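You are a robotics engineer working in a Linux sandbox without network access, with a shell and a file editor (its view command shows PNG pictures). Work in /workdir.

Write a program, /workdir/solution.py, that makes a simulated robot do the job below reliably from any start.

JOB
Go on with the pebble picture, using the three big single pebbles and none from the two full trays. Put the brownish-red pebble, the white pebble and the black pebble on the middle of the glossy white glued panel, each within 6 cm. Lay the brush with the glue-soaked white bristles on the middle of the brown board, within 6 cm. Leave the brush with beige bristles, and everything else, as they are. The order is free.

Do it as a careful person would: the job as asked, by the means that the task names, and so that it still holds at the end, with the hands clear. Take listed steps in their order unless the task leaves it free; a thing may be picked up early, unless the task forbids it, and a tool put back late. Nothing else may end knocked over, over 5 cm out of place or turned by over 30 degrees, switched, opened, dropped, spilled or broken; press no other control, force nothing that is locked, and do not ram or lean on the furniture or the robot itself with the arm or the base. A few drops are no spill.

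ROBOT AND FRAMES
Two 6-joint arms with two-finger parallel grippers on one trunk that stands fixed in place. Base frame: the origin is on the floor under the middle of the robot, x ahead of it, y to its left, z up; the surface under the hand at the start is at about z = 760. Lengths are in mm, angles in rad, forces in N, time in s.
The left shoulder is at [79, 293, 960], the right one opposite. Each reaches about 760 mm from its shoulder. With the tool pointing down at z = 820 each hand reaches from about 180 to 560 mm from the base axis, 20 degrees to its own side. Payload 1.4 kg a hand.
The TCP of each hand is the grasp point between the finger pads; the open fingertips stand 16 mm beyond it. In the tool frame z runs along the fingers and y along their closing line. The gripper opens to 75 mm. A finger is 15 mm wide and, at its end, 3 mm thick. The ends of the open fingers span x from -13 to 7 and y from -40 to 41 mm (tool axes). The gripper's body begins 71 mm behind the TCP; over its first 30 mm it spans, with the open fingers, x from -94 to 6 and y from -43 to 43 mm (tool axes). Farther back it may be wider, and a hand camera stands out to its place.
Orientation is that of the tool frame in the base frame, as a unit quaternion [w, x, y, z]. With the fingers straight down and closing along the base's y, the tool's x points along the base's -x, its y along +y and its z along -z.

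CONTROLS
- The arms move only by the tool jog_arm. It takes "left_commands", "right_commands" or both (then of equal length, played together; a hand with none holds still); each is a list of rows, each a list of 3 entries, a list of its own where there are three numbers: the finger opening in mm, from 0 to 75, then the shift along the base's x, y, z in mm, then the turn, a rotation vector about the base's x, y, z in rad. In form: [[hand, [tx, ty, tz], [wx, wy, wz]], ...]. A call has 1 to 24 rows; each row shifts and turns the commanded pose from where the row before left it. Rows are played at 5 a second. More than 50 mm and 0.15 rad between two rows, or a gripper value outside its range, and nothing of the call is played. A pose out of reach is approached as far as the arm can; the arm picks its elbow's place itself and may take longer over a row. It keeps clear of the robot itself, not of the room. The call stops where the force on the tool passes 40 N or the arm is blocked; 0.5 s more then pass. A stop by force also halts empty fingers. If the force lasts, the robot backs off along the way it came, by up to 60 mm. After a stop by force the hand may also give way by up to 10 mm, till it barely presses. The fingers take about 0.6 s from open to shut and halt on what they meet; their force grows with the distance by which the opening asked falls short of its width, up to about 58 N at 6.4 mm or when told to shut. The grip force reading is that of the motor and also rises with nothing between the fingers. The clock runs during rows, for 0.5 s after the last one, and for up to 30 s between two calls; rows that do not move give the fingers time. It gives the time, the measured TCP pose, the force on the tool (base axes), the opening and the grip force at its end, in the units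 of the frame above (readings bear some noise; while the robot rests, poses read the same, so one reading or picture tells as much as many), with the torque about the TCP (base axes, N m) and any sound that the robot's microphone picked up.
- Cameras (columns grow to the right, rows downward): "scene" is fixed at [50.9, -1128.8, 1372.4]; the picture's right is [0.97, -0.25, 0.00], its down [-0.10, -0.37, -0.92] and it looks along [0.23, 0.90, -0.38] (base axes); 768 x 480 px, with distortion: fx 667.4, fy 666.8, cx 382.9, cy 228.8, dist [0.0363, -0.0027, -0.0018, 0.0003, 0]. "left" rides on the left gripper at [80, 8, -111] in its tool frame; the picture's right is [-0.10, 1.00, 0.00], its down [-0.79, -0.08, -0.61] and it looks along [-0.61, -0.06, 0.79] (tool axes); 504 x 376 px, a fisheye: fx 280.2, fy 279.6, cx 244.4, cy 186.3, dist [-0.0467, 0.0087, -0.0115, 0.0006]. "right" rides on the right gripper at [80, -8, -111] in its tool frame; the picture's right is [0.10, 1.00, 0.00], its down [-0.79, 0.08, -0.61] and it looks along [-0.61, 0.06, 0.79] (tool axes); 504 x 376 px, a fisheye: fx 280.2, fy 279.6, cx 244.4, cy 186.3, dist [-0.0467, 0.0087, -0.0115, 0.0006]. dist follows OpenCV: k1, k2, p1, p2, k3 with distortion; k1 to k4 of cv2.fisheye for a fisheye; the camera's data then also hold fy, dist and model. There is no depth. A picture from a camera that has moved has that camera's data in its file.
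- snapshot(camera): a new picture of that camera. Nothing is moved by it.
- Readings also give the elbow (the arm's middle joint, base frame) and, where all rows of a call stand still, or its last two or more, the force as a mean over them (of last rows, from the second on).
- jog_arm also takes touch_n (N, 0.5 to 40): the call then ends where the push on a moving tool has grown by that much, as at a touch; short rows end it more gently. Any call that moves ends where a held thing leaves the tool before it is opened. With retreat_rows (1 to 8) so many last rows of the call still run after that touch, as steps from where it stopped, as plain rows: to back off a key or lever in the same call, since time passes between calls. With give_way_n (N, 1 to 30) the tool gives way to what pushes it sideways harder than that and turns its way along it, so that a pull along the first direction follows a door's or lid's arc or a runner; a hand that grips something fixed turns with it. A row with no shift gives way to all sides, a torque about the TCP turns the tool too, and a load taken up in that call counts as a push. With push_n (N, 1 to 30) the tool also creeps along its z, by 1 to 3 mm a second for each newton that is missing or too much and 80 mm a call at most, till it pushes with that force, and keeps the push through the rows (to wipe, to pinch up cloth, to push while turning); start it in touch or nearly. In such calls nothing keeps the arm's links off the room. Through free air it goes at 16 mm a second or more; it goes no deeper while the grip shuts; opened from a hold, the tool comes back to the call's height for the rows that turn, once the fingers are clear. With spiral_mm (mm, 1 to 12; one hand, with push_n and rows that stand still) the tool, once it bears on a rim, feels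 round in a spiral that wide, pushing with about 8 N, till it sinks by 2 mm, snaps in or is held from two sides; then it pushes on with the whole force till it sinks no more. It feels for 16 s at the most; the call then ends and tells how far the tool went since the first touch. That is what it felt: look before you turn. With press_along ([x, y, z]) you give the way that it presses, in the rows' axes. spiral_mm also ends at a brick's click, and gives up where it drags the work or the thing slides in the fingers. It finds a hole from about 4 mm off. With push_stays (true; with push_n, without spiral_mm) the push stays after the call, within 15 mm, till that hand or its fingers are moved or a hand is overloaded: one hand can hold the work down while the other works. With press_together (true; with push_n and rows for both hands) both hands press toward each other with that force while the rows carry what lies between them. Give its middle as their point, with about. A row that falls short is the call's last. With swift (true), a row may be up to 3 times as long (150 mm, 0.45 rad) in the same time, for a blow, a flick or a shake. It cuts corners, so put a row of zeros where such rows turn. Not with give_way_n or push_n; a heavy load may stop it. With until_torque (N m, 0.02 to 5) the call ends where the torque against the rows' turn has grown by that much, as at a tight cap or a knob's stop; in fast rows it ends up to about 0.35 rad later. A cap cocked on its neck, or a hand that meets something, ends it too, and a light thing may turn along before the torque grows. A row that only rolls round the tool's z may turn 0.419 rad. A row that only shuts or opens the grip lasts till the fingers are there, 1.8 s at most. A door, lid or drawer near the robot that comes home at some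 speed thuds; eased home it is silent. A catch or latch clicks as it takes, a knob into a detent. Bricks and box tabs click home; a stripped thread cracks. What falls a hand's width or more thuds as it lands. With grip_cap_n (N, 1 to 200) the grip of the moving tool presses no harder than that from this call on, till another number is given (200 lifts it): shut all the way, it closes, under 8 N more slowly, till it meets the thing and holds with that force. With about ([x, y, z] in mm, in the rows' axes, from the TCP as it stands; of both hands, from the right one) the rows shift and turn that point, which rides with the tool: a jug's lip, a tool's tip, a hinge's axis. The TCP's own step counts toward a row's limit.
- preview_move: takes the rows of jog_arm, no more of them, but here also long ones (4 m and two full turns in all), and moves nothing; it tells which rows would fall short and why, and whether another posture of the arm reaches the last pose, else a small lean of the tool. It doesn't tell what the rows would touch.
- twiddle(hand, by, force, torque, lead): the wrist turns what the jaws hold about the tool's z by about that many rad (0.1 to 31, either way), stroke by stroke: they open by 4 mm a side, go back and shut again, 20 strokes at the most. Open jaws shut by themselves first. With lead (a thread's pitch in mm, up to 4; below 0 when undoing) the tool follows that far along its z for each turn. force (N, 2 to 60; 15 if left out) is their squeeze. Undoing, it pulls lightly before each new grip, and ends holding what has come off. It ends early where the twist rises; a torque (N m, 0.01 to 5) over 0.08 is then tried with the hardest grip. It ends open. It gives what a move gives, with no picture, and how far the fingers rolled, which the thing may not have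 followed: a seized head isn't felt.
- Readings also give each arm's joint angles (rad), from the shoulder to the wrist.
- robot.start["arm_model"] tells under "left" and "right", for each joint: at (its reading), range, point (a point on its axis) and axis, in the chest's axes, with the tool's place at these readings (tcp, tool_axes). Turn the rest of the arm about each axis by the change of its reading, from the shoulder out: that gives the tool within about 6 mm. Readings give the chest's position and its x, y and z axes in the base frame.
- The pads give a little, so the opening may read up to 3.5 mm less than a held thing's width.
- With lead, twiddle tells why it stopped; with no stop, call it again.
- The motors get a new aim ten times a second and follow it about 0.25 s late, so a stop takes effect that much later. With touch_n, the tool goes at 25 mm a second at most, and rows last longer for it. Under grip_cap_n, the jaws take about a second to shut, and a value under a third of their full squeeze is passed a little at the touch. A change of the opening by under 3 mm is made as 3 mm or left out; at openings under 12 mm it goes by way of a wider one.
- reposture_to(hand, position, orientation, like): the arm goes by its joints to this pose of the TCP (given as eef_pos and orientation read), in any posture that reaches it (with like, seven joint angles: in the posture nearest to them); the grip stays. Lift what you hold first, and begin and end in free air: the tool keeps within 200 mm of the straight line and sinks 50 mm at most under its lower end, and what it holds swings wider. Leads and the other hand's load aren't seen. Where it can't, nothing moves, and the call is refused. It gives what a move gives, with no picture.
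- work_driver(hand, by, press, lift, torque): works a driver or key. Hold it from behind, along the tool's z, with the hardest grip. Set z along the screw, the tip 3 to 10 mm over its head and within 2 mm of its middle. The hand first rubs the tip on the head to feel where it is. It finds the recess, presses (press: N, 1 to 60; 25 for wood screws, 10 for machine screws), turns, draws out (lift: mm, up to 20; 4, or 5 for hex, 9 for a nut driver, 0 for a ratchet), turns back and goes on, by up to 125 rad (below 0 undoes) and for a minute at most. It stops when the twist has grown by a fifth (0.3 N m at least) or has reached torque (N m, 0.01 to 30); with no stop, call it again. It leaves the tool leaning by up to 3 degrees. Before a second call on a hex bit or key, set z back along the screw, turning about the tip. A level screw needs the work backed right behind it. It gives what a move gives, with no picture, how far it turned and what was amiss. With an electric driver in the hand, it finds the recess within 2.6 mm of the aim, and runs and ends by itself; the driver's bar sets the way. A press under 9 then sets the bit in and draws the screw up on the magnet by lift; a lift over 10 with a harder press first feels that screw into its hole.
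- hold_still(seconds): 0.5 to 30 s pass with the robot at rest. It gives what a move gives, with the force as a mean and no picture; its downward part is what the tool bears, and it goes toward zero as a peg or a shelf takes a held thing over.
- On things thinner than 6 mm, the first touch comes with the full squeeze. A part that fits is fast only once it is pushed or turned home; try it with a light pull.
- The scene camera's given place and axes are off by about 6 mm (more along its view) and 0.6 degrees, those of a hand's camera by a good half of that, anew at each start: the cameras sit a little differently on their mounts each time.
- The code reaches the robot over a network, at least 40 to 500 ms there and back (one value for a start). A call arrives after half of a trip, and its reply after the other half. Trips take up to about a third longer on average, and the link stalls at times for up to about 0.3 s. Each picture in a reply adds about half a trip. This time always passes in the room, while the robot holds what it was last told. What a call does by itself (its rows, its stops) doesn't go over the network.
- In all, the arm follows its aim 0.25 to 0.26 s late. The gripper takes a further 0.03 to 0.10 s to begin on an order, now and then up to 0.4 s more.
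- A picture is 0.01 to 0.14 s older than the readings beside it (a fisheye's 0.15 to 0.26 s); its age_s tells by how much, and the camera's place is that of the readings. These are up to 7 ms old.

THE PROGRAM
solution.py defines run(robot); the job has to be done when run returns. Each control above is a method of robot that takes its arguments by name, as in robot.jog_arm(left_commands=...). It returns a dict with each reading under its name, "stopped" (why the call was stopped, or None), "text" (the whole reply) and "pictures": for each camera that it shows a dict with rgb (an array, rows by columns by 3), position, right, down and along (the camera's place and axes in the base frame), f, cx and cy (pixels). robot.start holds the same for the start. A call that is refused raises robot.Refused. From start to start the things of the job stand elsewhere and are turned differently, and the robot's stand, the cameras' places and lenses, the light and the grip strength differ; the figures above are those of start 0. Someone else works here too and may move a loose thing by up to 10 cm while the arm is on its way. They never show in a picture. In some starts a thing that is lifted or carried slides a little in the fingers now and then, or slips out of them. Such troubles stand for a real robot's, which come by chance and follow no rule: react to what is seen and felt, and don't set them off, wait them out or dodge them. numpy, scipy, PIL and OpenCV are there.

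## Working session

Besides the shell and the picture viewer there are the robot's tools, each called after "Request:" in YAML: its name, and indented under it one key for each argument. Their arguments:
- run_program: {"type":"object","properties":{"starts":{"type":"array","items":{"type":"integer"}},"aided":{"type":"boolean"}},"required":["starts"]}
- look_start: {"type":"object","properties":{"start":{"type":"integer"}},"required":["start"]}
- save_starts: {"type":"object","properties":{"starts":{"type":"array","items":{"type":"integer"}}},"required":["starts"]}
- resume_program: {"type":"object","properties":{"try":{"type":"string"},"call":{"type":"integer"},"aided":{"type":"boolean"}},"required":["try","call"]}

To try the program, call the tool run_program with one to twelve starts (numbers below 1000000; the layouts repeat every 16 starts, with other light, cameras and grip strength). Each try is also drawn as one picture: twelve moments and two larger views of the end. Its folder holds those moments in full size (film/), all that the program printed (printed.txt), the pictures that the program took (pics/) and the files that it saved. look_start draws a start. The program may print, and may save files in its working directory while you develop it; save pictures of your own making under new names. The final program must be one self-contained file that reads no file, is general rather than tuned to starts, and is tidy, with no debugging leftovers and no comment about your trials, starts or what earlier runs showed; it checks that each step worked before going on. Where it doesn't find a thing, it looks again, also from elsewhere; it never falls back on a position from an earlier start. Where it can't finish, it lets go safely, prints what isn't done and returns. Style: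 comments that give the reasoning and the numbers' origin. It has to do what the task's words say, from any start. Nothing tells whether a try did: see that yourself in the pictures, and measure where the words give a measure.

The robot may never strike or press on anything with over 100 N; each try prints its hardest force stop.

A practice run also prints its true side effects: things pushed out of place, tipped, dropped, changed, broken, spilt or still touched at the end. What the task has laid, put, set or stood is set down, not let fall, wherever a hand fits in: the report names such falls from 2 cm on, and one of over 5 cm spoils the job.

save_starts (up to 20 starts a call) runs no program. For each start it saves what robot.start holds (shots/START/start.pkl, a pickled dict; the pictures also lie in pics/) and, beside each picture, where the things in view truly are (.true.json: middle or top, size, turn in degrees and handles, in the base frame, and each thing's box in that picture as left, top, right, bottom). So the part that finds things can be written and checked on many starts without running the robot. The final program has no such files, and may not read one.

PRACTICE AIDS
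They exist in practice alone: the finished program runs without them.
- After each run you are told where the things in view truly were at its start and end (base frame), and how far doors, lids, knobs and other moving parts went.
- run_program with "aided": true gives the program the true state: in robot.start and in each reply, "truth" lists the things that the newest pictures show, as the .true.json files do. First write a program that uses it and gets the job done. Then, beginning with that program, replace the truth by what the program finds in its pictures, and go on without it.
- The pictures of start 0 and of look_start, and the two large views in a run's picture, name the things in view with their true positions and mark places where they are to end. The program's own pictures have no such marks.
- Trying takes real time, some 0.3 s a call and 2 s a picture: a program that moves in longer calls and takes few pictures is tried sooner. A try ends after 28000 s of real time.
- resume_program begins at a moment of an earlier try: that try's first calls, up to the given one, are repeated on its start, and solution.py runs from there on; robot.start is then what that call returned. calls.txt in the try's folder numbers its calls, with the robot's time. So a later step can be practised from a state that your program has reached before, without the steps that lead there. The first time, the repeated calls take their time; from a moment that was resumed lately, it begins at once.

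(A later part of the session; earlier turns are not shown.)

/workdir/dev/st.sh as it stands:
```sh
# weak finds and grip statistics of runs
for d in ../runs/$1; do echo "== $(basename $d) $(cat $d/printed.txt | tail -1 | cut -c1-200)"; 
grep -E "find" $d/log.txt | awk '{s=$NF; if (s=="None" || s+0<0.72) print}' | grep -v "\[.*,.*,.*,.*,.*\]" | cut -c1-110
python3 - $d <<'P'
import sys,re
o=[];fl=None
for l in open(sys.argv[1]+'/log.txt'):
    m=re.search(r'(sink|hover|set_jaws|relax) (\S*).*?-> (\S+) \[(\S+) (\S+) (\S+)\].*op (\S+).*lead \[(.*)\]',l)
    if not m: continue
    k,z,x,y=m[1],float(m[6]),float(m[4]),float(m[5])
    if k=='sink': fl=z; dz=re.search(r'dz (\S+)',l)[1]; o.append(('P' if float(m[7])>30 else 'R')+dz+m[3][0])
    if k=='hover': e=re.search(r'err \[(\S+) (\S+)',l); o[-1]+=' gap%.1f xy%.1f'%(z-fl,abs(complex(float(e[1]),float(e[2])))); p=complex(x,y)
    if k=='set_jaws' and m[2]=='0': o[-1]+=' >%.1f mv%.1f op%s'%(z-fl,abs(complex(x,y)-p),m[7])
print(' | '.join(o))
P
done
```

View /tmp/a.png

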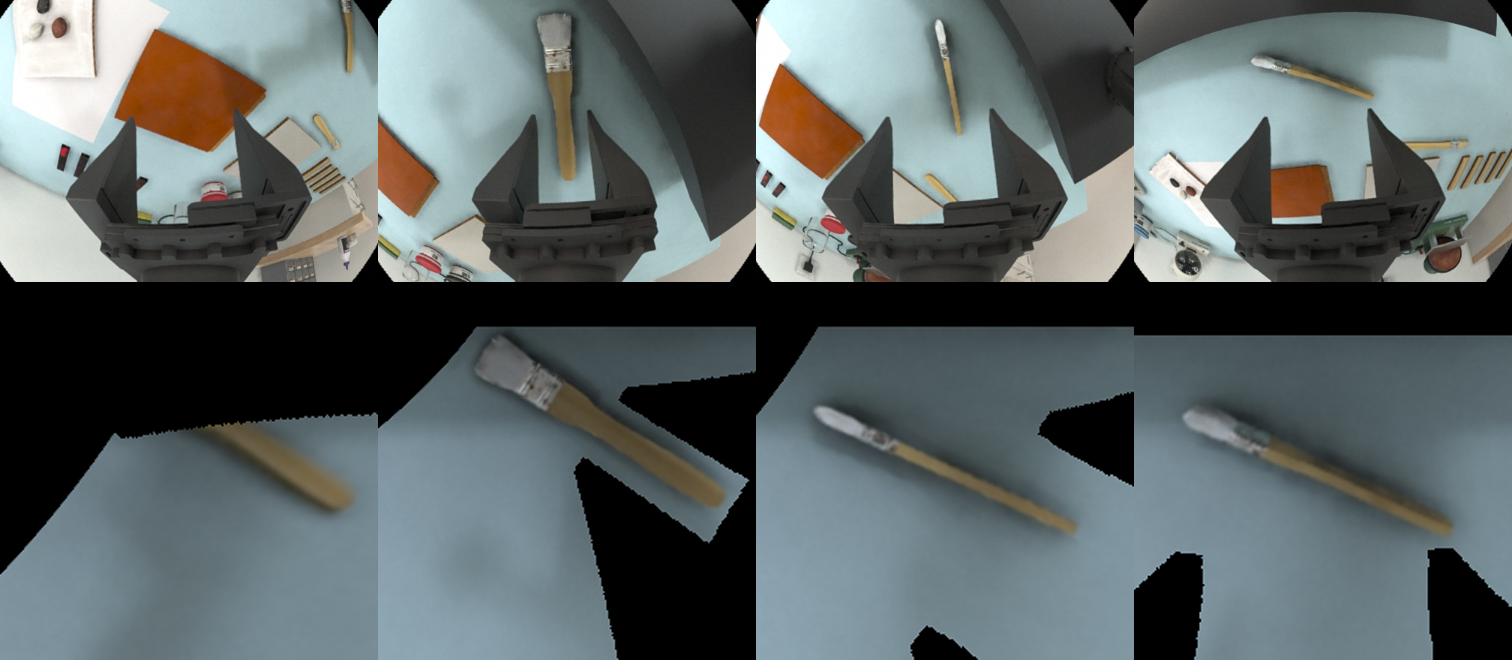

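```bash
cd /workdir/dev; export OMP_NUM_THREADS=1; bash st.sh '012*[^6]' | cut -c1-260; grep -A6 "CARRY" ../runs/012_start123/log.txt | cut -c14-150 | head -22; grep "find glued" ../runs/012_start123/log.txt | cut -c14-100; head -c 600 ../runs/012_start123/calls.txt; sed -n 66,72p ../runs/012_start123/calls.txt | cut -c1-300
```

```text
== 012_start119 s:l s:r m:brown m:white m:black m:glue  t=366
 215.3 #136   find white pebble [21] 768.0 (579-42j) => 576.7 -44.5 yaw 35 score 0.65
 358.2 #253   find white pebble [34] 768.0 (577-45j) => 583.3 -40.8 yaw 35 score 0.66
P-3.5T gap0.8 xy0.6 >0.8 mv1.9 op22.3 | R-2.8F | P-3.8T gap2.0 xy1.2 >1.5 mv1.0 op21.2 | R-2.6F | P-2.5T gap3.4 xy1.4 >3.9 mv0.9 op20.7 | R-0.4T | P1.6T gap2.0 xy0.4 >1.9 mv0.6 op13.3 | R-1.6F
== 012_start121 s:l s:r m:brown m:white m:black m:glue  t=351
P-4.1T gap3.4 xy1.0 >3.4 mv0.4 op22.4 | R-2.1F | P-2.2T gap0.4 xy1.9 >0.4 mv0.4 op21.4 | R-3.4F | P-1.1T gap2.3 xy1.0 >2.4 mv0.2 op20.9 | R-2.1F | P0.4T gap2.1 xy0.5 >2.0 mv0.7 op13.4 | R-2.1F
== 012_start123 s:l s:r m:brown m:white m:black takefail:glue brus m:glue  m:glue  m:glue  t=411
 302.1 #204   find glue brush [28] 760.0 (266+240j) => None
P-3.0T gap3.3 xy1.0 >3.3 mv0.1 op22.3 | R-1.5F | P-2.3T gap2.6 xy1.0 >3.7 mv1.3 op21.3 | R-1.3T | P-1.2T gap3.6 xy0.1 >2.9 mv1.3 op20.9 | R0.2T | P-0.2T gap2.0 xy0.5 >1.8 mv1.1 op14.4 | R-1.0T
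== 012_start124 s:l s:r m:brown m:white m:black m:glue  t=422
P-2.9T gap1.9 xy0.9 >0.5 mv1.2 op22.4 | R-4.1F | P-4.0T gap2.9 xy1.6 >2.6 mv1.5 op21.2 | R-3.6F | P-2.1T gap3.5 xy1.0 >1.7 mv2.2 op20.8 | R-3.5F | P0.9T gap1.5 xy0.4 >1.2 mv0.2 op19.2 | R-1.3T
== 012_start125 s:l s:r m:brown m:white m:black m:glue  t=446
 250.2 #131   find white pebble [21] 768.0 (558-105j) => 557.0 -103.1 yaw 35 score 0.69
P-4.8T gap2.5 xy0.3 >2.5 mv0.8 op22.3 | R-3.2F | P-5.7T gap3.0 xy0.7 >3.0 mv1.8 op21.1 | R-2.9F | P-4.9T gap3.1 xy0.5 >3.3 mv1.1 op21.4 | R-3.2F | P2.3T gap0.7 xy0.8 >0.7 mv1.4 op13.4 | R-2.2F
== 012_start127 s:l s:r m:brown m:white m:black m:glue  t=356
P-4.0T gap2.0 xy1.7 >2.1 mv0.4 op22.4 | R-4.3F | P-3.3T gap3.9 xy1.6 >5.1 mv2.2 op21.3 | R-1.3T | P-4.5T gap4.6 xy1.7 >5.1 mv0.3 op20.8 | R-1.8F | P0.9T gap0.9 xy0.7 >0.7 mv1.0 op14.4 | R-4.2F
== 012_start132 s:l s:r m:brown m:white m:black m:glue  t=393
  99.7 # 32   find glued panel [14] 760.0 (604-126j) => 597.4 -124.7 yaw 175 (525 -98 0.59) score 0.70
 166.0 # 84   find glued panel [18] 760.0 (597-125j) => 546.2 -128.1 yaw 179 (597 -125 0.59) score 0.60
 229.3 #133   find glued panel [22] 760.0 (598-126j) => 608.1 -121.5 yaw 176 (525 -94 0.57) score 0.71
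P-1.2T gap3.2 xy0.6 >3.0 mv0.8 op22.2 | R-0.3T | P-2.8T gap3.3 xy1.3 >4.7 mv1.9 op21.3 | R1.0T | P-1.7T gap2.6 xy0.4 >2.6 mv2.6 op20.7 | R-1.6T | P-0.2T gap2.3 xy2.3 >2.0 mv0.6 op12.9 | R-1.7F
ARRY  brownish-red pebble  
   r move err [-3.5 -0.9 1.3] n 1 -> True [521.1 -34.2 821.2] (29 28 1) op 22.3 gf 26 lead [3.5 0.9 -1.2]
   r sink dz -1.5 n 10 -> False [526.7 -32.2 786.4] (30 29 1) op 22.3 gf 27 lead [-2.0 -1.0 -7.1]
   r relax  n 1 -> None [525.6 -32.7 786.4] (30 29 1) op 22.3 gf 27 lead [1.1 0.5 -1.5]
   r set_jaws 36.3 n 2 -> None [525.4 -32.3 786.7] (30 29 1) op 36.3 gf 0 lead [1.3 0.1 -1.8]
   r move err [-3.5 -2.0 -11.5] n 1 -> True [521.8 -34.3 811.2] (30 28 1) op 36.3 gf 0 lead [3.3 1.9 11.7]
NSPECT  brownish-red pebble

ARRY  white pebble  
   r move err [-3.6 -0.5 2.8] n 1 -> True [543.7 -78.9 822.7] (25 29 0) op 21.3 gf 27 lead [3.5 0.5 -2.8]
   r sink dz -1.3 n 13 -> True [552.0 -75.6 786.6] (25 30 0) op 21.3 gf 26 lead [-4.6 -2.7 -15.3]
   r relax  n 1 -> None [553.9 -75.1 793.1] (25 30 0) op 21.3 gf 27 lead [-1.7 -0.4 -8.1]
   r set_jaws 35.3 n 2 -> None [553.8 -74.1 793.8] (25 30 0) op 35.3 gf 0 lead [-1.6 -1.4 -8.8]
   r move err [-3.5 -1.1 -10.9] n 1 -> True [550.3 -75.3 818.9] (25 28 0) op 35.3 gf 0 lead [3.4 1.1 11.1]
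NSPECT  white pebble

ARRY  black pebble  
   r move err [1.7 -1.7 4.4] n 1 -> True [503.9 -73.2 824.3] (27 16 0) op 20.9 gf 27 lead [-1.6 1.8 -4.5]
   r sink dz 0.2 n 15 -> True [511.2 -68.1 788.0] (27 19 0) op 20.9 gf 26 lead [-8.7 -3.2 -21.5]
   r relax  n 1 -> None [510.2 -69.0 792.4] (27 17 0) op 20.9 gf 26 lead [1.2 1.1 -5.9]
   r set_jaws 34.9 n 2 -> None [510.7 -69.5 792.8] (27 17 0) op 34.9 gf 0 lead [0.8 1.6 -6.3]
   r move err [-1.8 -1.5 -11.2] n 1 -> True [508.9 -71.0 817.6] (28 15 0) op 34.9 gf 0 lead [1.7 1.4 11.3]
 find glued panel [0, 1, 2, 3, 4, 5, 6] 760.0 None => 535.4 -61.2 yaw 174 score 0.82
 find glued panel [7, 8, 9, 10, 11, 12, 13] 760.0 None => 529.0 -59.2 yaw 174 score 0.7
 find glued panel [14] 760.0 (535-61j) => 528.5 -58.2 yaw 174 score 0.83
 find glued panel [18] 760.0 (529-58j) => 529.8 -60.4 yaw 174 score 0.81
 find glued panel [22] 760.0 (530-60j) => 530.6 -56.8 yaw 175 (494 -55 0.59) score 0.79
 find glued panel [37] 760.0 (531-57j) => 538.3 -51.4 yaw 175 score 0.81
1 3.3 s jog_arm
2 8.1 s jog_arm
3 8.2 s snapshot
4 10.7 s jog_arm
5 10.8 s snapshot
6 13.2 s jog_arm
7 13.4 s snapshot
8 18.2 s jog_arm
9 18.4 s snapshot
10 20.7 s jog_arm
11 20.8 s snapshot
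12 25.9 s jog_arm
13 26.0 s snapshot
14 30.9 s jog_arm
15 31.3 s snapshot
16 53.0 s jog_arm
17 57.8 s jog_arm
18 57.9 s snapshot
19 60.3 s jog_arm
20 60.5 s snapshot
21 62.9 s jog_arm
22 63.1 s snapshot
23 67.9 s jog_arm
24 68.1 s snapshot
25 70.3 s jog_arm
26 70.5 s snapshot
27 75.5 s jog_arm
28 75.7 s snapshot
29 80.5 s jog_arm
30 80.7 s snapshot
31 98.5 s jog_arm
32 98.6 s snapshot
33 104.2 s jog_arm
3466 139.5 s jog_arm
67 140.4 s jog_arm
68 141.3 s jog_arm
69 142.2 s jog_arm
70 143.1 s jog_arm
71 144.0 s jog_arm
72 144.9 s jog_arm
```

```bash
cd /workdir/dev && wc -l p*.py && cat p1_base.py
```

```text
  356 p1_base.py
  223 p2_see.py
  152 p3_plan.py
  192 p4_arm.py
  313 p5_job.py
 1236 total
"""Three loose pebbles onto the glued panel, the glue brush onto the brown board.

Each hand first photographs the bench from several poses. These pictures show where things lie
and, by their overlap, how far the hand truly is from its readings. Each thing is then looked at
again from close by, gripped just above the bench, carried low, set down by touch and checked in
a new picture. Lengths are in mm, angles in rad, forces in N, all in the base frame.
"""
from dataclasses import dataclass, replace

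import cv2
import numpy as np
from scipy.spatial.transform import Rotation

# ---------------------------------------------------------------------------------------------
# The room and the robot

BENCH = 760.0                       # height of the bench, as given
PLATE_TOP = BENCH + 8               # the panel and the board are 8 thick
TIP = 16.0                          # the fingertips stand this far beyond the TCP
OPEN = 75.0
# The beam that carries both arms overhangs the bench (triangulated in the scene camera's pictures).
BEAM_FRONT, BEAM_BOTTOM, BEAM_TOP, BEAM_END = 162.0, 800.0, 860.0, 436.0

# Link lengths, read from the arm model: each arm turns about a vertical axis at ARM_BASE, has
# three parallel pitch joints, then a side-swing joint and a roll joint that cross at the wrist.
SIDE = {"left": 1, "right": -1}
ARM_BASE = {hand: np.array([60.0, 300.0 * side, 960.0]) for hand, side in SIDE.items()}
SHOULDER_OFFSET, UPPER_ARM, FOREARM, WRIST_DROP, FOREARM_BEND = 20.0, 264.0, 252.3, 73.6, 0.243
WRIST_TO_TCP = np.array([44.0, 0.0, 167.3])     # tool axes
UP = np.array([0.0, 0.0, 1.0])
TOOL_DOWN = np.diag([-1.0, 1.0, -1.0])


def turn(vector):
    """Rotation matrix (or matrices) of rotation vectors."""
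    return Rotation.from_rotvec(vector).as_matrix()


def attitude(yaw, pitch=0.0, roll=0.0):
    """Tool orientation(s). Yaw 0 has the camera on the robot's side; a positive pitch swings the
    fingers away from the camera about their closing line; roll puts one fingertip lower."""
    angles = np.stack(np.broadcast_arrays(yaw, -np.asarray(pitch), roll), -1)
    return Rotation.from_euler("ZYX", angles).as_matrix() @ TOOL_DOWN


def wrap(angle, period=2 * np.pi):
    return (angle + period / 2) % period - period / 2


def azimuth(hand, point):
    offset = np.asarray(point)[..., :2] - ARM_BASE[hand][:2]
    return np.arctan2(offset[..., 1], offset[..., 0])


class Posture:
    """Inverse kinematics, elbow up, for one pose of the TCP or for an array of them."""

    def __init__(self, hand, position, orientation):
        base = ARM_BASE[hand]
        self.wrist = position - orientation @ WRIST_TO_TCP
        heading = azimuth(hand, self.wrist)[..., None]
        out = np.cos(heading) * [1, 0, 0] + np.sin(heading) * [0, 1, 0]
        self.pitch_axis = np.cross(UP, out)
        self.roll_axis = orientation[..., 2]

        def dot(a, b):
            return (a * b).sum(-1, keepdims=True)

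        lean = np.arctan2(dot(self.roll_axis, out), -dot(self.roll_axis, UP))
        self.swing_axis = np.cos(lean) * out + np.sin(lean) * UP
        self.shoulder = base + SHOULDER_OFFSET * out
        self.knuckle = self.wrist + WRIST_DROP * (np.cos(lean) * UP - np.sin(lean) * out)
        span = self.knuckle - self.shoulder
        stretch = np.sqrt(dot(span, span))
        rise = np.arctan2(dot(span, UP), dot(span, out))

        def corner(near, far):
            return np.arccos(np.clip((near**2 + stretch**2 - far**2) / (2 * near * stretch), -1, 1))

        upper = rise + corner(UPPER_ARM, FOREARM)
        self.elbow = self.shoulder + UPPER_ARM * (np.cos(upper) * out + np.sin(upper) * UP)
        ahead = -orientation[..., 0]
        self.stretch = stretch[..., 0]
        self.flex = (rise - corner(FOREARM, UPPER_ARM) + np.pi / 2 - FOREARM_BEND - lean)[..., 0]
        self.swing = np.arcsin(dot(self.roll_axis, self.pitch_axis))[..., 0]
        self.roll = np.arctan2(dot(np.cross(ahead, self.swing_axis), self.roll_axis),
                               dot(self.swing_axis, ahead))[..., 0]

    def reachable(self):
        """The joints' ranges (1.54, 1.54, 2.06; stretch 516) less room for the reading errors."""
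        return ((self.stretch < 496) & (self.stretch > 190) & (abs(self.flex) < 1.42)
                & (abs(self.swing) < 1.3) & (abs(self.roll) < 1.92))


class Errors:
    """How one hand and its camera truly lie against their readings.

    The values are the zero offsets of the five joints after the first (which only turns the
    hand's whole map), the wrist's sag per 100 mm of lever, the height of the arm over the bench,
    and the shift and turn of the camera on its mount. SPREAD holds their expected sizes: 2 to 6
    degrees in all at the hand, mostly from the wrist; about 3.5 mm and 0.35 degrees at the camera.
    """
    SPREAD = np.array([0.015, 0.02, 0.05, 0.035, 0.04, 0.012, 4.0] + [2.2] * 3 + [0.004] * 3)

    def __init__(self, hand, values=None):
        self.hand = hand
        self.values = np.zeros(len(self.SPREAD)) if values is None else values
        self.mount_shift, self.mount_turn = self.values[7:10], turn(self.values[10:13])
        # The TCP is read about right straight ahead of the shoulder; that anchors the map.
        home = np.array([330.0, ARM_BASE[hand][1], 850.0])
        rotation, shift = self._joint_motion(home, TOOL_DOWN)
        self.anchor = home - (rotation @ home + shift) + self.values[6] * UP

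    def _joint_motion(self, position, orientation):
        arm = Posture(self.hand, position, orientation)
        offsets = self.values[:5].copy()
        offsets[2] += self.values[5] * np.cross(arm.wrist - arm.knuckle, -UP) @ arm.pitch_axis / 100
        axes = np.array([arm.pitch_axis] * 3 + [arm.swing_axis, arm.roll_axis])
        points = arm.shoulder, arm.elbow, arm.knuckle, arm.wrist, arm.wrist
        rotation, shift = np.eye(3), np.zeros(3)
        for step, point in zip(turn(axes * offsets[:, None]), points):
            shift = shift + rotation @ (point - step @ point)
            rotation = rotation @ step
        return rotation, shift

    def true_pose(self, position, orientation):
        rotation, shift = self._joint_motion(position, orientation)
        return rotation @ position + shift + self.anchor, rotation @ orientation

    def reading_for(self, position, orientation):
        """The inverse of true_pose; the errors change slowly, so a few rounds find it."""
        p, r = np.array(position, float), orientation
        for _ in range(4):
            true_p, true_r = self.true_pose(p, r)
            p, r = p + position - true_p, orientation @ true_r.T @ r
        return p, r


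def finger_corners(opening):
    """Corners of the two wedge-shaped fingers in tool axes, [2, n, 3], from the given sizes and
    their outline in the hand cameras: 3 thick at the tip, 25 at the root."""
    outline = np.array([(6, 0, TIP), (6, 3, TIP), (-4, 0, TIP), (-4, 3, TIP), (6, 25, -52),
                        (6, 25, -66), (-45, 0, -34), (-94, 0, -54), (-20, 25, -66)], float)
    outline[:, 1] += opening / 2
    return np.array([outline * [1, -1, 1], outline])


# ---------------------------------------------------------------------------------------------
# Pictures

class View:
    """A picture of a hand's fisheye camera, with the readings under which it was taken."""

    def __init__(self, picture, mount, opening, errors):
        self.lens = picture
        self.rgb = np.ascontiguousarray(picture["rgb"][..., :3])
        self.mount, self.opening = mount, opening
        place, axes = self.read_camera(picture)
        self.read_orientation = axes @ mount[1].T
        self.read_position = place - self.read_orientation @ mount[0]
        self.correct(errors)

    @staticmethod
    def read_camera(picture):
        axes = np.array([picture["right"], picture["down"], picture["along"]], float).T
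        return np.array(picture["position"], float), Rotation.from_matrix(axes).as_matrix()

    def correct(self, errors):
        self.tcp, self.tool = errors.true_pose(self.read_position, self.read_orientation)
        self.place = self.tcp + self.tool @ (self.mount[0] + errors.mount_shift)
        self.axes = self.tool @ self.mount[1] @ errors.mount_turn

    def _distortion(self, angle):
        k, square = self.lens["dist"], angle * angle
        return 1 + square * (k[0] + square * (k[1] + square * (k[2] + square * k[3])))

    def pixels(self, points):
        local = (points - self.place) @ self.axes
        radius = np.hypot(local[..., 0], local[..., 1]) + 1e-9
        angle = np.minimum(np.arctan2(radius, local[..., 2]), 1.3)      # 1.3: beyond the picture
        scale = (angle * self._distortion(angle) / radius)[..., None]
        lens = self.lens
        return local[..., :2] * scale * [lens["f"], lens["fy"]] + [lens["cx"], lens["cy"]]

    def rays(self, pixels):
        """Directions of pixels in the camera's own axes."""
        lens = self.lens
        flat = (pixels - [lens["cx"], lens["cy"]]) / [lens["f"], lens["fy"]]
        radius = np.linalg.norm(flat, axis=-1, keepdims=True) + 1e-9
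        angle = radius
        for _ in range(8):
            angle = radius / self._distortion(angle)
        return np.concatenate([flat / radius * np.sin(angle), np.cos(angle)], -1)

    def tool_pixels(self, points):
        return self.pixels(self.tcp + np.asarray(points, float) @ self.tool.T)

    def clear_pixels(self):
        """Mask of the pixels that show neither the hand itself nor the lens's black rim."""
        height, width = self.rgb.shape[:2]
        hidden = np.zeros((height, width), np.uint8)
        palm = [(x, y, z) for x in (6, -94) for y in (-50, 50) for z in (-58, -130)] + [(-94, 0, -44)]
        for part in (*finger_corners(self.opening), palm):
            cv2.fillConvexPoly(hidden, cv2.convexHull(self.tool_pixels(part).astype(np.int32)), 1)
        rows, columns = np.mgrid[:height, :width]
        hidden[np.hypot(columns - self.lens["cx"], rows - self.lens["cy"]) > 0.97 * self.lens["f"]] = 1
        hidden[rows > self.tool_pixels((-94, 0, -44))[1]] = 1
        return 1 - cv2.dilate(hidden, np.ones((9, 9), np.uint8))


def behind_beam(camera, points):
    """Whether the robot's beam hides these points of the bench from a camera at that place."""
    share = np.clip((BEAM_TOP - points[..., 2]) / (camera[..., 2] - points[..., 2]), 0, 1)
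    crossing = points + share[..., None] * (camera - points)
    return ((np.minimum(crossing[..., 0], points[..., 0]) < BEAM_FRONT)
            & (abs(crossing[..., 1]) < BEAM_END + 15))


SLANT = 1.9     # run over fall of a line of sight; flatter ones smear things too much to measure them


class TopView:
    """A view redrawn as a map of a level plane: rows run along x, columns along y.

    Colours are kept as logarithms, so that exposure and colour cast are mere offsets:
    light (mean), red (red over green) and yellow (green over blue).
    """

    def __init__(self, view, area, height, step, slant=SLANT):
        x0, x1, y0, y1 = area
        self.view, self.step, self.origin, self.height = view, step, np.array([x0, y0], float), height
        x, y = np.meshgrid(np.arange(x0, x1, step), np.arange(y0, y1, step), indexing="ij")
        points = np.stack([x, y, np.full(x.shape, height)], -1)
        self.pixels = view.pixels(points).astype(np.float32)
        smooth = cv2.GaussianBlur(view.rgb.astype(np.float32), (0, 0), 0.6)
        # The offset of 8 grey levels keeps the grain of black areas from counting as colour.
        rgb = cv2.remap(smooth, self.pixels, None, cv2.INTER_LINEAR)
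        log = np.log(rgb + 8)
        self.colour = log @ np.float32([[1 / 3, 1, 0], [1 / 3, -1, 1], [1 / 3, 0, -1]])
        self.seen = cv2.remap(view.clear_pixels(), self.pixels, None, cv2.INTER_NEAREST) > 0
        self.seen &= ~behind_beam(view.place, points - [4, 0, 0])
        aside, above = np.hypot(x - view.place[0], y - view.place[1]), view.place[2] - height
        self.seen &= aside < slant * above
        # How large it shows the bench; what is burnt out to white counts for a quarter.
        self.quality = 100 * above / (aside**2 + above**2) * (1 - 0.75 * blur(rgb.max(2) > 248, 3))

    def place(self, row_column):
        return self.origin + np.asarray(row_column) * self.step

    def index(self, xy):
        return (np.asarray(xy) - self.origin) / self.step


def square(size):
    return np.ones((size, size), np.uint8)


def blur(image, sigma):
    return cv2.GaussianBlur(np.asarray(image, np.float32), (0, 0), sigma)


# ---------------------------------------------------------------------------------------------
# A hand finds its own errors

WORK_AREA = (165, 770, -520, 560)       # x and y range of the bench that the hands can reach
FINGERTIPS = np.array([(6.0, -39.4, TIP), (6.0, 39.4, TIP)])    # as seen with the hand open


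def fingertip_pixels(views):
    """Where the open fingertips show: they stay dark while the bench passes behind them."""
    brightness = np.sort([v.rgb.max(2) / np.median(v.rgb[:140].max(2)) for v in views], 0)
    still = blur(brightness[-2], 0.6)
    found = []
    for u, v in views[0].tool_pixels(FINGERTIPS).round().astype(int):
        crop = cv2.resize(still[v - 18:v + 22, u - 20:u + 20], None, fx=4, fy=4, interpolation=cv2.INTER_CUBIC)
        dark = crop < np.percentile(crop, [5, 65]).mean()
        _, labels, stats, _ = cv2.connectedComponentsWithStats(dark.astype(np.uint8))
        rows, columns = np.nonzero(labels == 1 + stats[1:, cv2.CC_STAT_AREA].argmax())
        tip = rows < rows.min() + 16
        found.append([(columns[tip].mean() + 0.5) / 4 - 0.5 + u - 20, rows.min() / 4 - 0.5 + v - 18])
    return np.array(found)


def match_patches(a, b, reach):
    """Pixel pairs [n, 2, 2] of corners that two top views share, at most reach cells apart."""
    half = 10
    border = half + reach + 1
    usable = np.zeros(a.seen.shape, np.uint8)
    usable[border:-border, border:-border] = 1
    usable &= cv2.erode((a.seen & b.seen).astype(np.uint8), square(2 * half + 3))
    first, second = blur(a.colour, 1), blur(b.colour, 1)
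    corners = cv2.goodFeaturesToTrack(first[..., 0] + 2 * first[..., 1], 60, 0.003, 10, mask=usable, blockSize=9)
    pairs = []
    for column, row in [] if corners is None else corners[:, 0].astype(int):
        patch = first[row - half:row + half + 1, column - half:column + half + 1]
        if patch.std((0, 1)).max() < 0.035:         # no more than grain
            continue
        around = second[row - border + 1:row + border, column - border + 1:column + border]
        score = cv2.matchTemplate(around, patch, cv2.TM_CCOEFF_NORMED)
        _, best, _, (j, i) = cv2.minMaxLoc(score)
        rivals = score.copy()
        rivals[max(i - 3, 0):i + 4, max(j - 3, 0):j + 4] = -1
        # A straight edge or a repeated pattern fits in several places and tells nothing.
        if best < 0.85 or rivals.max() > best - 0.04 or not (0 < i < 2 * reach and 0 < j < 2 * reach):
            continue
        di, dj = (0.5 * (s[0] - s[2]) / (s[0] - 2 * s[1] + s[2] - 1e-9)
                  for s in (score[i - 1:i + 2, j], score[i, j - 1:j + 2]))
        there = b.place([row + i + di - reach, column + j + dj - reach])
        pairs.append([a.pixels[row, column], b.view.pixels(np.append(there, b.height))])
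    return np.array(pairs).reshape(-1, 2, 2)


def calibrate(hand, views):
    """Fit the errors under which all views agree about the bench and about the fingertips.
    Returns them with the number of corner pairs that then agree within 2.5 mm."""
    level = BENCH + 4               # most corners belong to things from 0 to 8 high
    tips = fingertip_pixels(views)
    spread = Errors.SPREAD

    def misfit(scaled, matches):
        errors = Errors(hand, scaled * spread)
        for view in views:
            view.correct(errors)
        gaps = []
        for pair, rays in matches:
            slopes = [r @ v.axes.T for v, r in zip(pair, rays)]
            slopes = [s[:, :2] / s[:, 2:] for s in slopes]
            spots = [v.place[:2] + s * (level - v.place[2]) for v, s in zip(pair, slopes)]
            # A corner's unknown height (4 mm) shifts it along the parallax, not across it.
            parallax = slopes[0] - slopes[1]
            size = np.linalg.norm(parallax, axis=1) + 1e-9
            (gx, gy), (px, py) = (spots[0] - spots[1]).T, parallax.T / size
            gaps.append(np.c_[(gx * px + gy * py) / np.hypot(1, 4 * size), gx * py - gy * px])
        return np.concatenate(gaps + [views[0].tool_pixels(FINGERTIPS) - tips])

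    scaled = np.zeros(len(spread))
    gaps = misfit(scaled, [])
    for reach in (26, 8, 5):        # cells of 1.5 mm; at first the maps differ by up to 4 cm
        tops = [TopView(view, WORK_AREA, level, 1.5, slant=1.5) for view in views]
        matches = []
        for n, a in enumerate(tops):
            for b in tops[:n]:
                pairs = match_patches(a, b, reach)
                matches.append(((a.view, b.view), (a.view.rays(pairs[:, 0]), b.view.rays(pairs[:, 1]))))
        for tolerance in (8, 4, 2, 1.5, 1.5):       # Gauss-Newton, ever stricter with outliers
            gaps = misfit(scaled, matches)
            weight = 0.4 / np.sqrt(1 + (gaps**2).sum(1) / tolerance**2)
            weight[-2:] = 1.5       # the fingertips are found to better than a pixel
            weight = np.repeat(weight, 2)
            slope = np.stack([(misfit(scaled + 1e-3 * unit, matches) - gaps).ravel() * 1e3
                              for unit in np.eye(len(spread))], 1)
            scaled = scaled - np.linalg.lstsq(np.r_[slope * weight[:, None], np.eye(len(spread))],
                                              np.r_[gaps.ravel() * weight, scaled], rcond=None)[0]
        gaps = misfit(scaled, matches)
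    return Errors(hand, scaled * spread), int((np.linalg.norm(gaps[:-2], axis=1) < 2.5).sum())
```

```bash
cd /workdir/dev && cat p2_see.py
```

```text
# ---------------------------------------------------------------------------------------------
# Finding things. Points of the bench are complex numbers here, x + iy, so a turn is a product.

# Ranges of (light, red, yellow) against the bench's own colour: the values measured in pictures,
# widened by the difference between sunlight and shade (about 0.5, 0.1, 0.1).
COLOURS = {
    "brownish-red": ((-1.7, 0.36, 0.05), (-0.1, 0.78, 0.45)),
    "black": ((-3.0, -0.02, -0.08), (-0.6, 0.32, 0.2)),
    "stone white": ((-0.7, 0.07, -0.02), (0.7, 0.33, 0.2)),
    "metal": ((-1.0, 0.04, -0.05), (0.9, 0.30, 0.2)),
    "glue white": ((-0.6, 0.05, -0.08), (0.9, 0.30, 0.15)),     # beige bristles: yellow 0.25 to 0.3
    "wood": ((-1.2, 0.18, 0.24), (0.4, 0.48, 0.62)),
    "brown": ((-1.9, 0.55, 0.45), (-0.2, 1.6, 2.6)),
}
# Mixes of the colours in which outlines are sought, each with its blur in cells. Yellow less red
# is blind to shadows and gleams, and sets the white pebble off from the white panel by 0.05.
# The panel in turn is yellower by 0.02 than the white paper under it.
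ALL_COLOURS = (((1, 0, 0), 0.8), ((0, 2, 0), 0.8), ((0, 0, 2), 0.8))
MOSTLY_TINT = (((0, -7, 7), 1.5), ((0.4, 0, 0), 0.8), ((0, 1.7, 1.7), 0.8))
MOSTLY_YELLOW = (((0, 0, 10), 2), ((0.8, 0, 0), 0.8))


def grid(x0, x1, y0, y1, step):
    return np.add.outer(np.arange(x0, x1 + 1e-6, step), 1j * np.arange(y0, y1 + 1e-6, step)).ravel()


def ellipse(length, width, count=32):
    angle = np.linspace(0, 2 * np.pi, count, endpoint=False)
    return length / 2 * np.cos(angle) + 0.5j * width * np.sin(angle)


def rectangle(length, width):
    return np.array([1, -1, -1, 1]) * length / 2 + 0.5j * width * np.array([1, 1, -1, -1])


@dataclass(eq=False)
class Shape:
    """What a thing looks like from above, about its middle, with its length along x."""
    name: str
    corners: np.ndarray
    height: float               # of its outline over what it lies on
    parts: list                 # (look, points, share of them that must have it); the first is the main one
    step: float = 1.25          # mm to a cell of the maps in which it is sought
    faint: float = 0.01         # the slope of colour per mm from which an edge counts
    period: float = np.pi       # the turn after which it looks the same
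    mix: tuple = ALL_COLOURS
    sure: float = 0.64          # in full view it scores 0.7 to 0.97, its best look-alikes about 0.6

    def __post_init__(self):
        self.radius = abs(self.corners).max()
        ring = np.append(self.corners, self.corners[0])
        run = np.r_[0, np.cumsum(abs(np.diff(ring)))]
        count = int(np.clip(run[-1] / 3, 32, 100))
        stops = (np.arange(count) + 0.5) * run[-1] / count
        self.outline = np.interp(stops, run, ring)
        along = np.interp(stops + 0.3, run, ring) - self.outline
        self.normals = 1j * along / abs(along)


def pebble(colour, name, length, width, height, mix=ALL_COLOURS):
    """A single pebble has plain ground around it; one in a full tray has not."""
    return Shape(name, ellipse(length, width), height / 2,
                 [(colour, np.r_[0, ellipse(8, 6, 4), ellipse(18, 13, 8)], 0.85),
                  ("plain", np.concatenate([ellipse(size, size, 12) for size in (52, 66, 80)]), 0.65)], mix=mix)


def brush(name, *bristles):
    side = np.array([-82 + 2j, -79 + 5.5j, -72 + 8j, -50 + 8.5j, -5 + 6.7j, 10 + 7.2j, 22 + 10j,
                     56 + 10.5j, 78 + 13j, 82 + 11j])
    return Shape(name, np.r_[side, side[::-1].conj()], 6,
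                 [("wood", grid(-74, 30, -3, 3, 6), 0.9), ("metal", grid(41, 53, -5, 5, 5), 0.7), *bristles],
                 period=2 * np.pi)


# Sizes as measured in top views. The pebbles are 17, 15 and 12 high.
RED = pebble("brownish-red", "brownish-red pebble", 32, 25, 17)
WHITE = pebble("stone white", "white pebble", 30, 24, 15, MOSTLY_TINT)
BLACK = pebble("black", "black pebble", 31, 23, 12)
PEBBLES = (RED, WHITE, BLACK)
ANY_BRUSH = brush("brush")
BRUSH = brush("glue brush", ("glue white", grid(62, 77, -6, 6, 4), 0.9))
# The streaks of its glue tell the panel from the white paper under it and from a bare panel.
# The fingers and what has been laid there hide up to a third of either plate.
PANEL = Shape("glued panel", rectangle(190, 150), 7,
              [("glue white", grid(-80, 80, -60, 60, 20), 0.72), ("streaky", grid(-84, 84, -63, 63, 14), 0.7)],
              step=1.75, faint=0.005, mix=MOSTLY_YELLOW, sure=0.68)
BOARD = Shape("brown board", rectangle(190, 170), 7, [("brown", grid(-88, 88, -78, 80, 19.5), 0.68)], step=1.75)


@dataclass
class Found:
    shape: Shape
    spot: complex
    yaw: float
    score: float
    ground: float = BENCH       # height of what it lies on

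    @property
    def top(self):
        return self.ground + self.shape.height + (1 if self.shape in (PANEL, BOARD) else self.shape.height)

    def points(self, own):
        return self.spot + own * np.exp(1j * self.yaw)

    def own(self, points):
        return (points - self.spot) * np.exp(-1j * self.yaw)


class Map:
    """Views blended into one top view, each counting most where it shows the bench best."""

    def __init__(self, views, area, height, step, bench=0):
        total = weights = 0
        for view in views:
            top = TopView(view, area, height, step)
            shared = top.seen & (weights > 0)
            if shared.sum() > 200:                  # the exposure differs from picture to picture
                top.colour[..., 0] -= np.median(top.colour[shared, 0] - total[shared, 0] / weights[shared])
            inside = cv2.distanceTransform(top.seen.astype(np.uint8), cv2.DIST_L2, 3) * step
            weight = top.quality**4 * np.minimum(inside / 25, 1)**2       # fade out over 25 mm
            total, weights = total + top.colour * weight[..., None], weights + weight
        self.area, self.step, self.seen = area, step, weights > 0
        self.colour = (total / (weights[..., None] + 1e-20) - bench).astype(np.float32)
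        self.strength = self.edges(ALL_COLOURS)[1]

    def edges(self, mix):
        """Direction and strength of the edges in a mix of the colours. Slopes per mm, squared as
        complex numbers, tell how an edge runs whichever side is the brighter; the blur lets a
        thin line count like a step."""
        smooth = np.dstack([blur(self.colour @ np.float32(weights), sigma) for weights, sigma in mix])
        slope = (np.gradient(smooth, axis=0) + 1j * np.gradient(smooth, axis=1)) / self.step
        squared, inner = (slope**2).sum(2), cv2.erode(self.seen.astype(np.uint8), square(7))
        direction = blur(np.dstack([squared.real, squared.imag]) * inner[..., None], 1) * inner[..., None]
        return direction, blur((abs(slope)**2).sum(2) * inner, 1) * inner

    def sample(self, image, points):
        """The image's values at an array [m, n] of points; remap takes under 32768 rows at a time."""
        cells = (points - complex(self.area[0], self.area[2])).astype(np.complex64) / self.step
        rows, columns = np.ascontiguousarray(cells.real), np.ascontiguousarray(cells.imag)
        return np.concatenate([cv2.remap(image, columns[n:n + 30000], rows[n:n + 30000], cv2.INTER_LINEAR)
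                               for n in range(0, len(cells), 30000)])

    def having(self, look):
        """1 where the map has that look."""
        if look == "plain":
            return blur(np.maximum(self.strength < 0.03**2, self.having("brown")), 1)   # brown is grainy
        if look == "streaky":
            light = self.colour[..., 0]
            ripple = blur(np.minimum(abs(blur(light, 1) - blur(light, 3.5)), 0.015), 3)
            return blur(ripple > 0.0055, 1)         # grain gives up to 0.004, the glue about 0.009
        low, high = COLOURS[look]
        return (self.seen & (self.colour > low).all(2) & (self.colour < high).all(2)).astype(np.float32)

    def _outline_fit(self, shape, field, spots, yaws):
        """[yaw, spot]: 1 where edges run all along the outline, 0 on plain or jumbled ground."""
        fits = []
        for spin in np.exp(1j * yaws):
            edges, wanted = self.sample(field, spots[:, None] + shape.outline * spin), (shape.normals * spin)**2
            shown = np.maximum(edges[..., 2].sum(1), 0.8 * len(wanted))     # a fifth may be hidden
            fits.append((edges[..., 0] @ wanted.real + edges[..., 1] @ wanted.imag) / shown)
        return np.array(fits)

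    def candidates(self, shape):
        """The likeliest places of a shape, best first, scored from 0 to 1 by outline and looks."""
        masks = [self.having(look) for look, _, _ in shape.parts]
        direction, strength = self.edges(shape.mix)
        # All edges count alike for the score; for the exact place the strong ones count for more.
        all_edges, strong_edges = (np.dstack([direction / (strength + faint**2)[..., None], strength > 0])
                                   for faint in (shape.faint, 5 * shape.faint))

        def score(spots, yaws):
            scores = self._outline_fit(shape, all_edges, spots, yaws)
            scores[scores < 0.3] = 0                # not worth a look at the colours
            i, j = np.nonzero(scores)
            for mask, (_, points, needed) in zip(masks, shape.parts) if len(i) else ():
                shares = self.sample(mask, spots[j, None] + points * np.exp(1j * yaws[i, None])).mean(1)
                scores[i, j] *= np.minimum(shares / needed, 1)**2
            return scores

        spots = grid(*self.area, 2 * self.step)
        middle = blur(masks[0], abs(shape.corners.imag).max() / 2 / self.step)
        spots = spots[self.sample(middle, spots[:, None])[:, 0] > 0.48]
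        if not len(spots):
            return []
        yaw_step = min(3 * self.step / shape.radius, 0.4)
        yaws = np.arange(0, shape.period, yaw_step)
        scores, found = score(spots, yaws), []
        while scores.max() > 0.2 and len(found) < 5:
            i, j = np.unravel_index(scores.argmax(), scores.shape)
            scores[:, abs(spots - spots[j]) < 20] = 0
            near = spots[j] + self.step * grid(-2, 2, -2, 2, 1 / 3)
            turns = yaws[i] + yaw_step * np.linspace(-1.5, 1.5, 13)
            fits = self._outline_fit(shape, strong_edges, near, turns)
            i, j = np.unravel_index(fits.argmax(), fits.shape)
            found.append(Found(shape, near[j], turns[i], score(near[j:j + 1], turns[i:i + 1]).item()))
        return sorted(found, key=lambda f: -f.score)

    def clutter(self):
        """Points of the jumbled patches over 4 cm wide: the trays, the pots, the stacks."""
        jumbled = (blur(1 - self.having("plain"), 14 / self.step) > 0.55).astype(np.uint8)
        jumbled = cv2.morphologyEx(jumbled, cv2.MORPH_OPEN, square(int(40 / self.step)))
        points = grid(*self.area, 6)
        return points[self.sample(jumbled, points[:, None])[:, 0] > 0]


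def find(shape, views, bench, area, ground, glue_brush):
    """The likely places in an area for a thing that lies at the height ground, best first."""
    chart = Map(views, area, ground + shape.height, shape.step, bench)
    candidates = chart.candidates(shape)
    if shape is WHITE:          # a brush's bristles or ferrule would pass for it
        brushes = [b for b in chart.candidates(ANY_BRUSH) if b.score > 0.5] + [glue_brush] * bool(glue_brush)
        candidates = [c for c in candidates if all(abs(b.own(c.spot) - 60) > 22 for b in brushes)]
    return [replace(candidate, ground=ground) for candidate in candidates]


def bench_colour(views):
    """The light blue bench fills most of the work area and is its bluest part."""
    chart = Map(views, WORK_AREA, BENCH, 4)
    colours = chart.colour[chart.seen]
    warmth = colours[:, 1] + colours[:, 2]
    return np.median(colours[warmth < np.percentile(warmth, 60)], 0)
```

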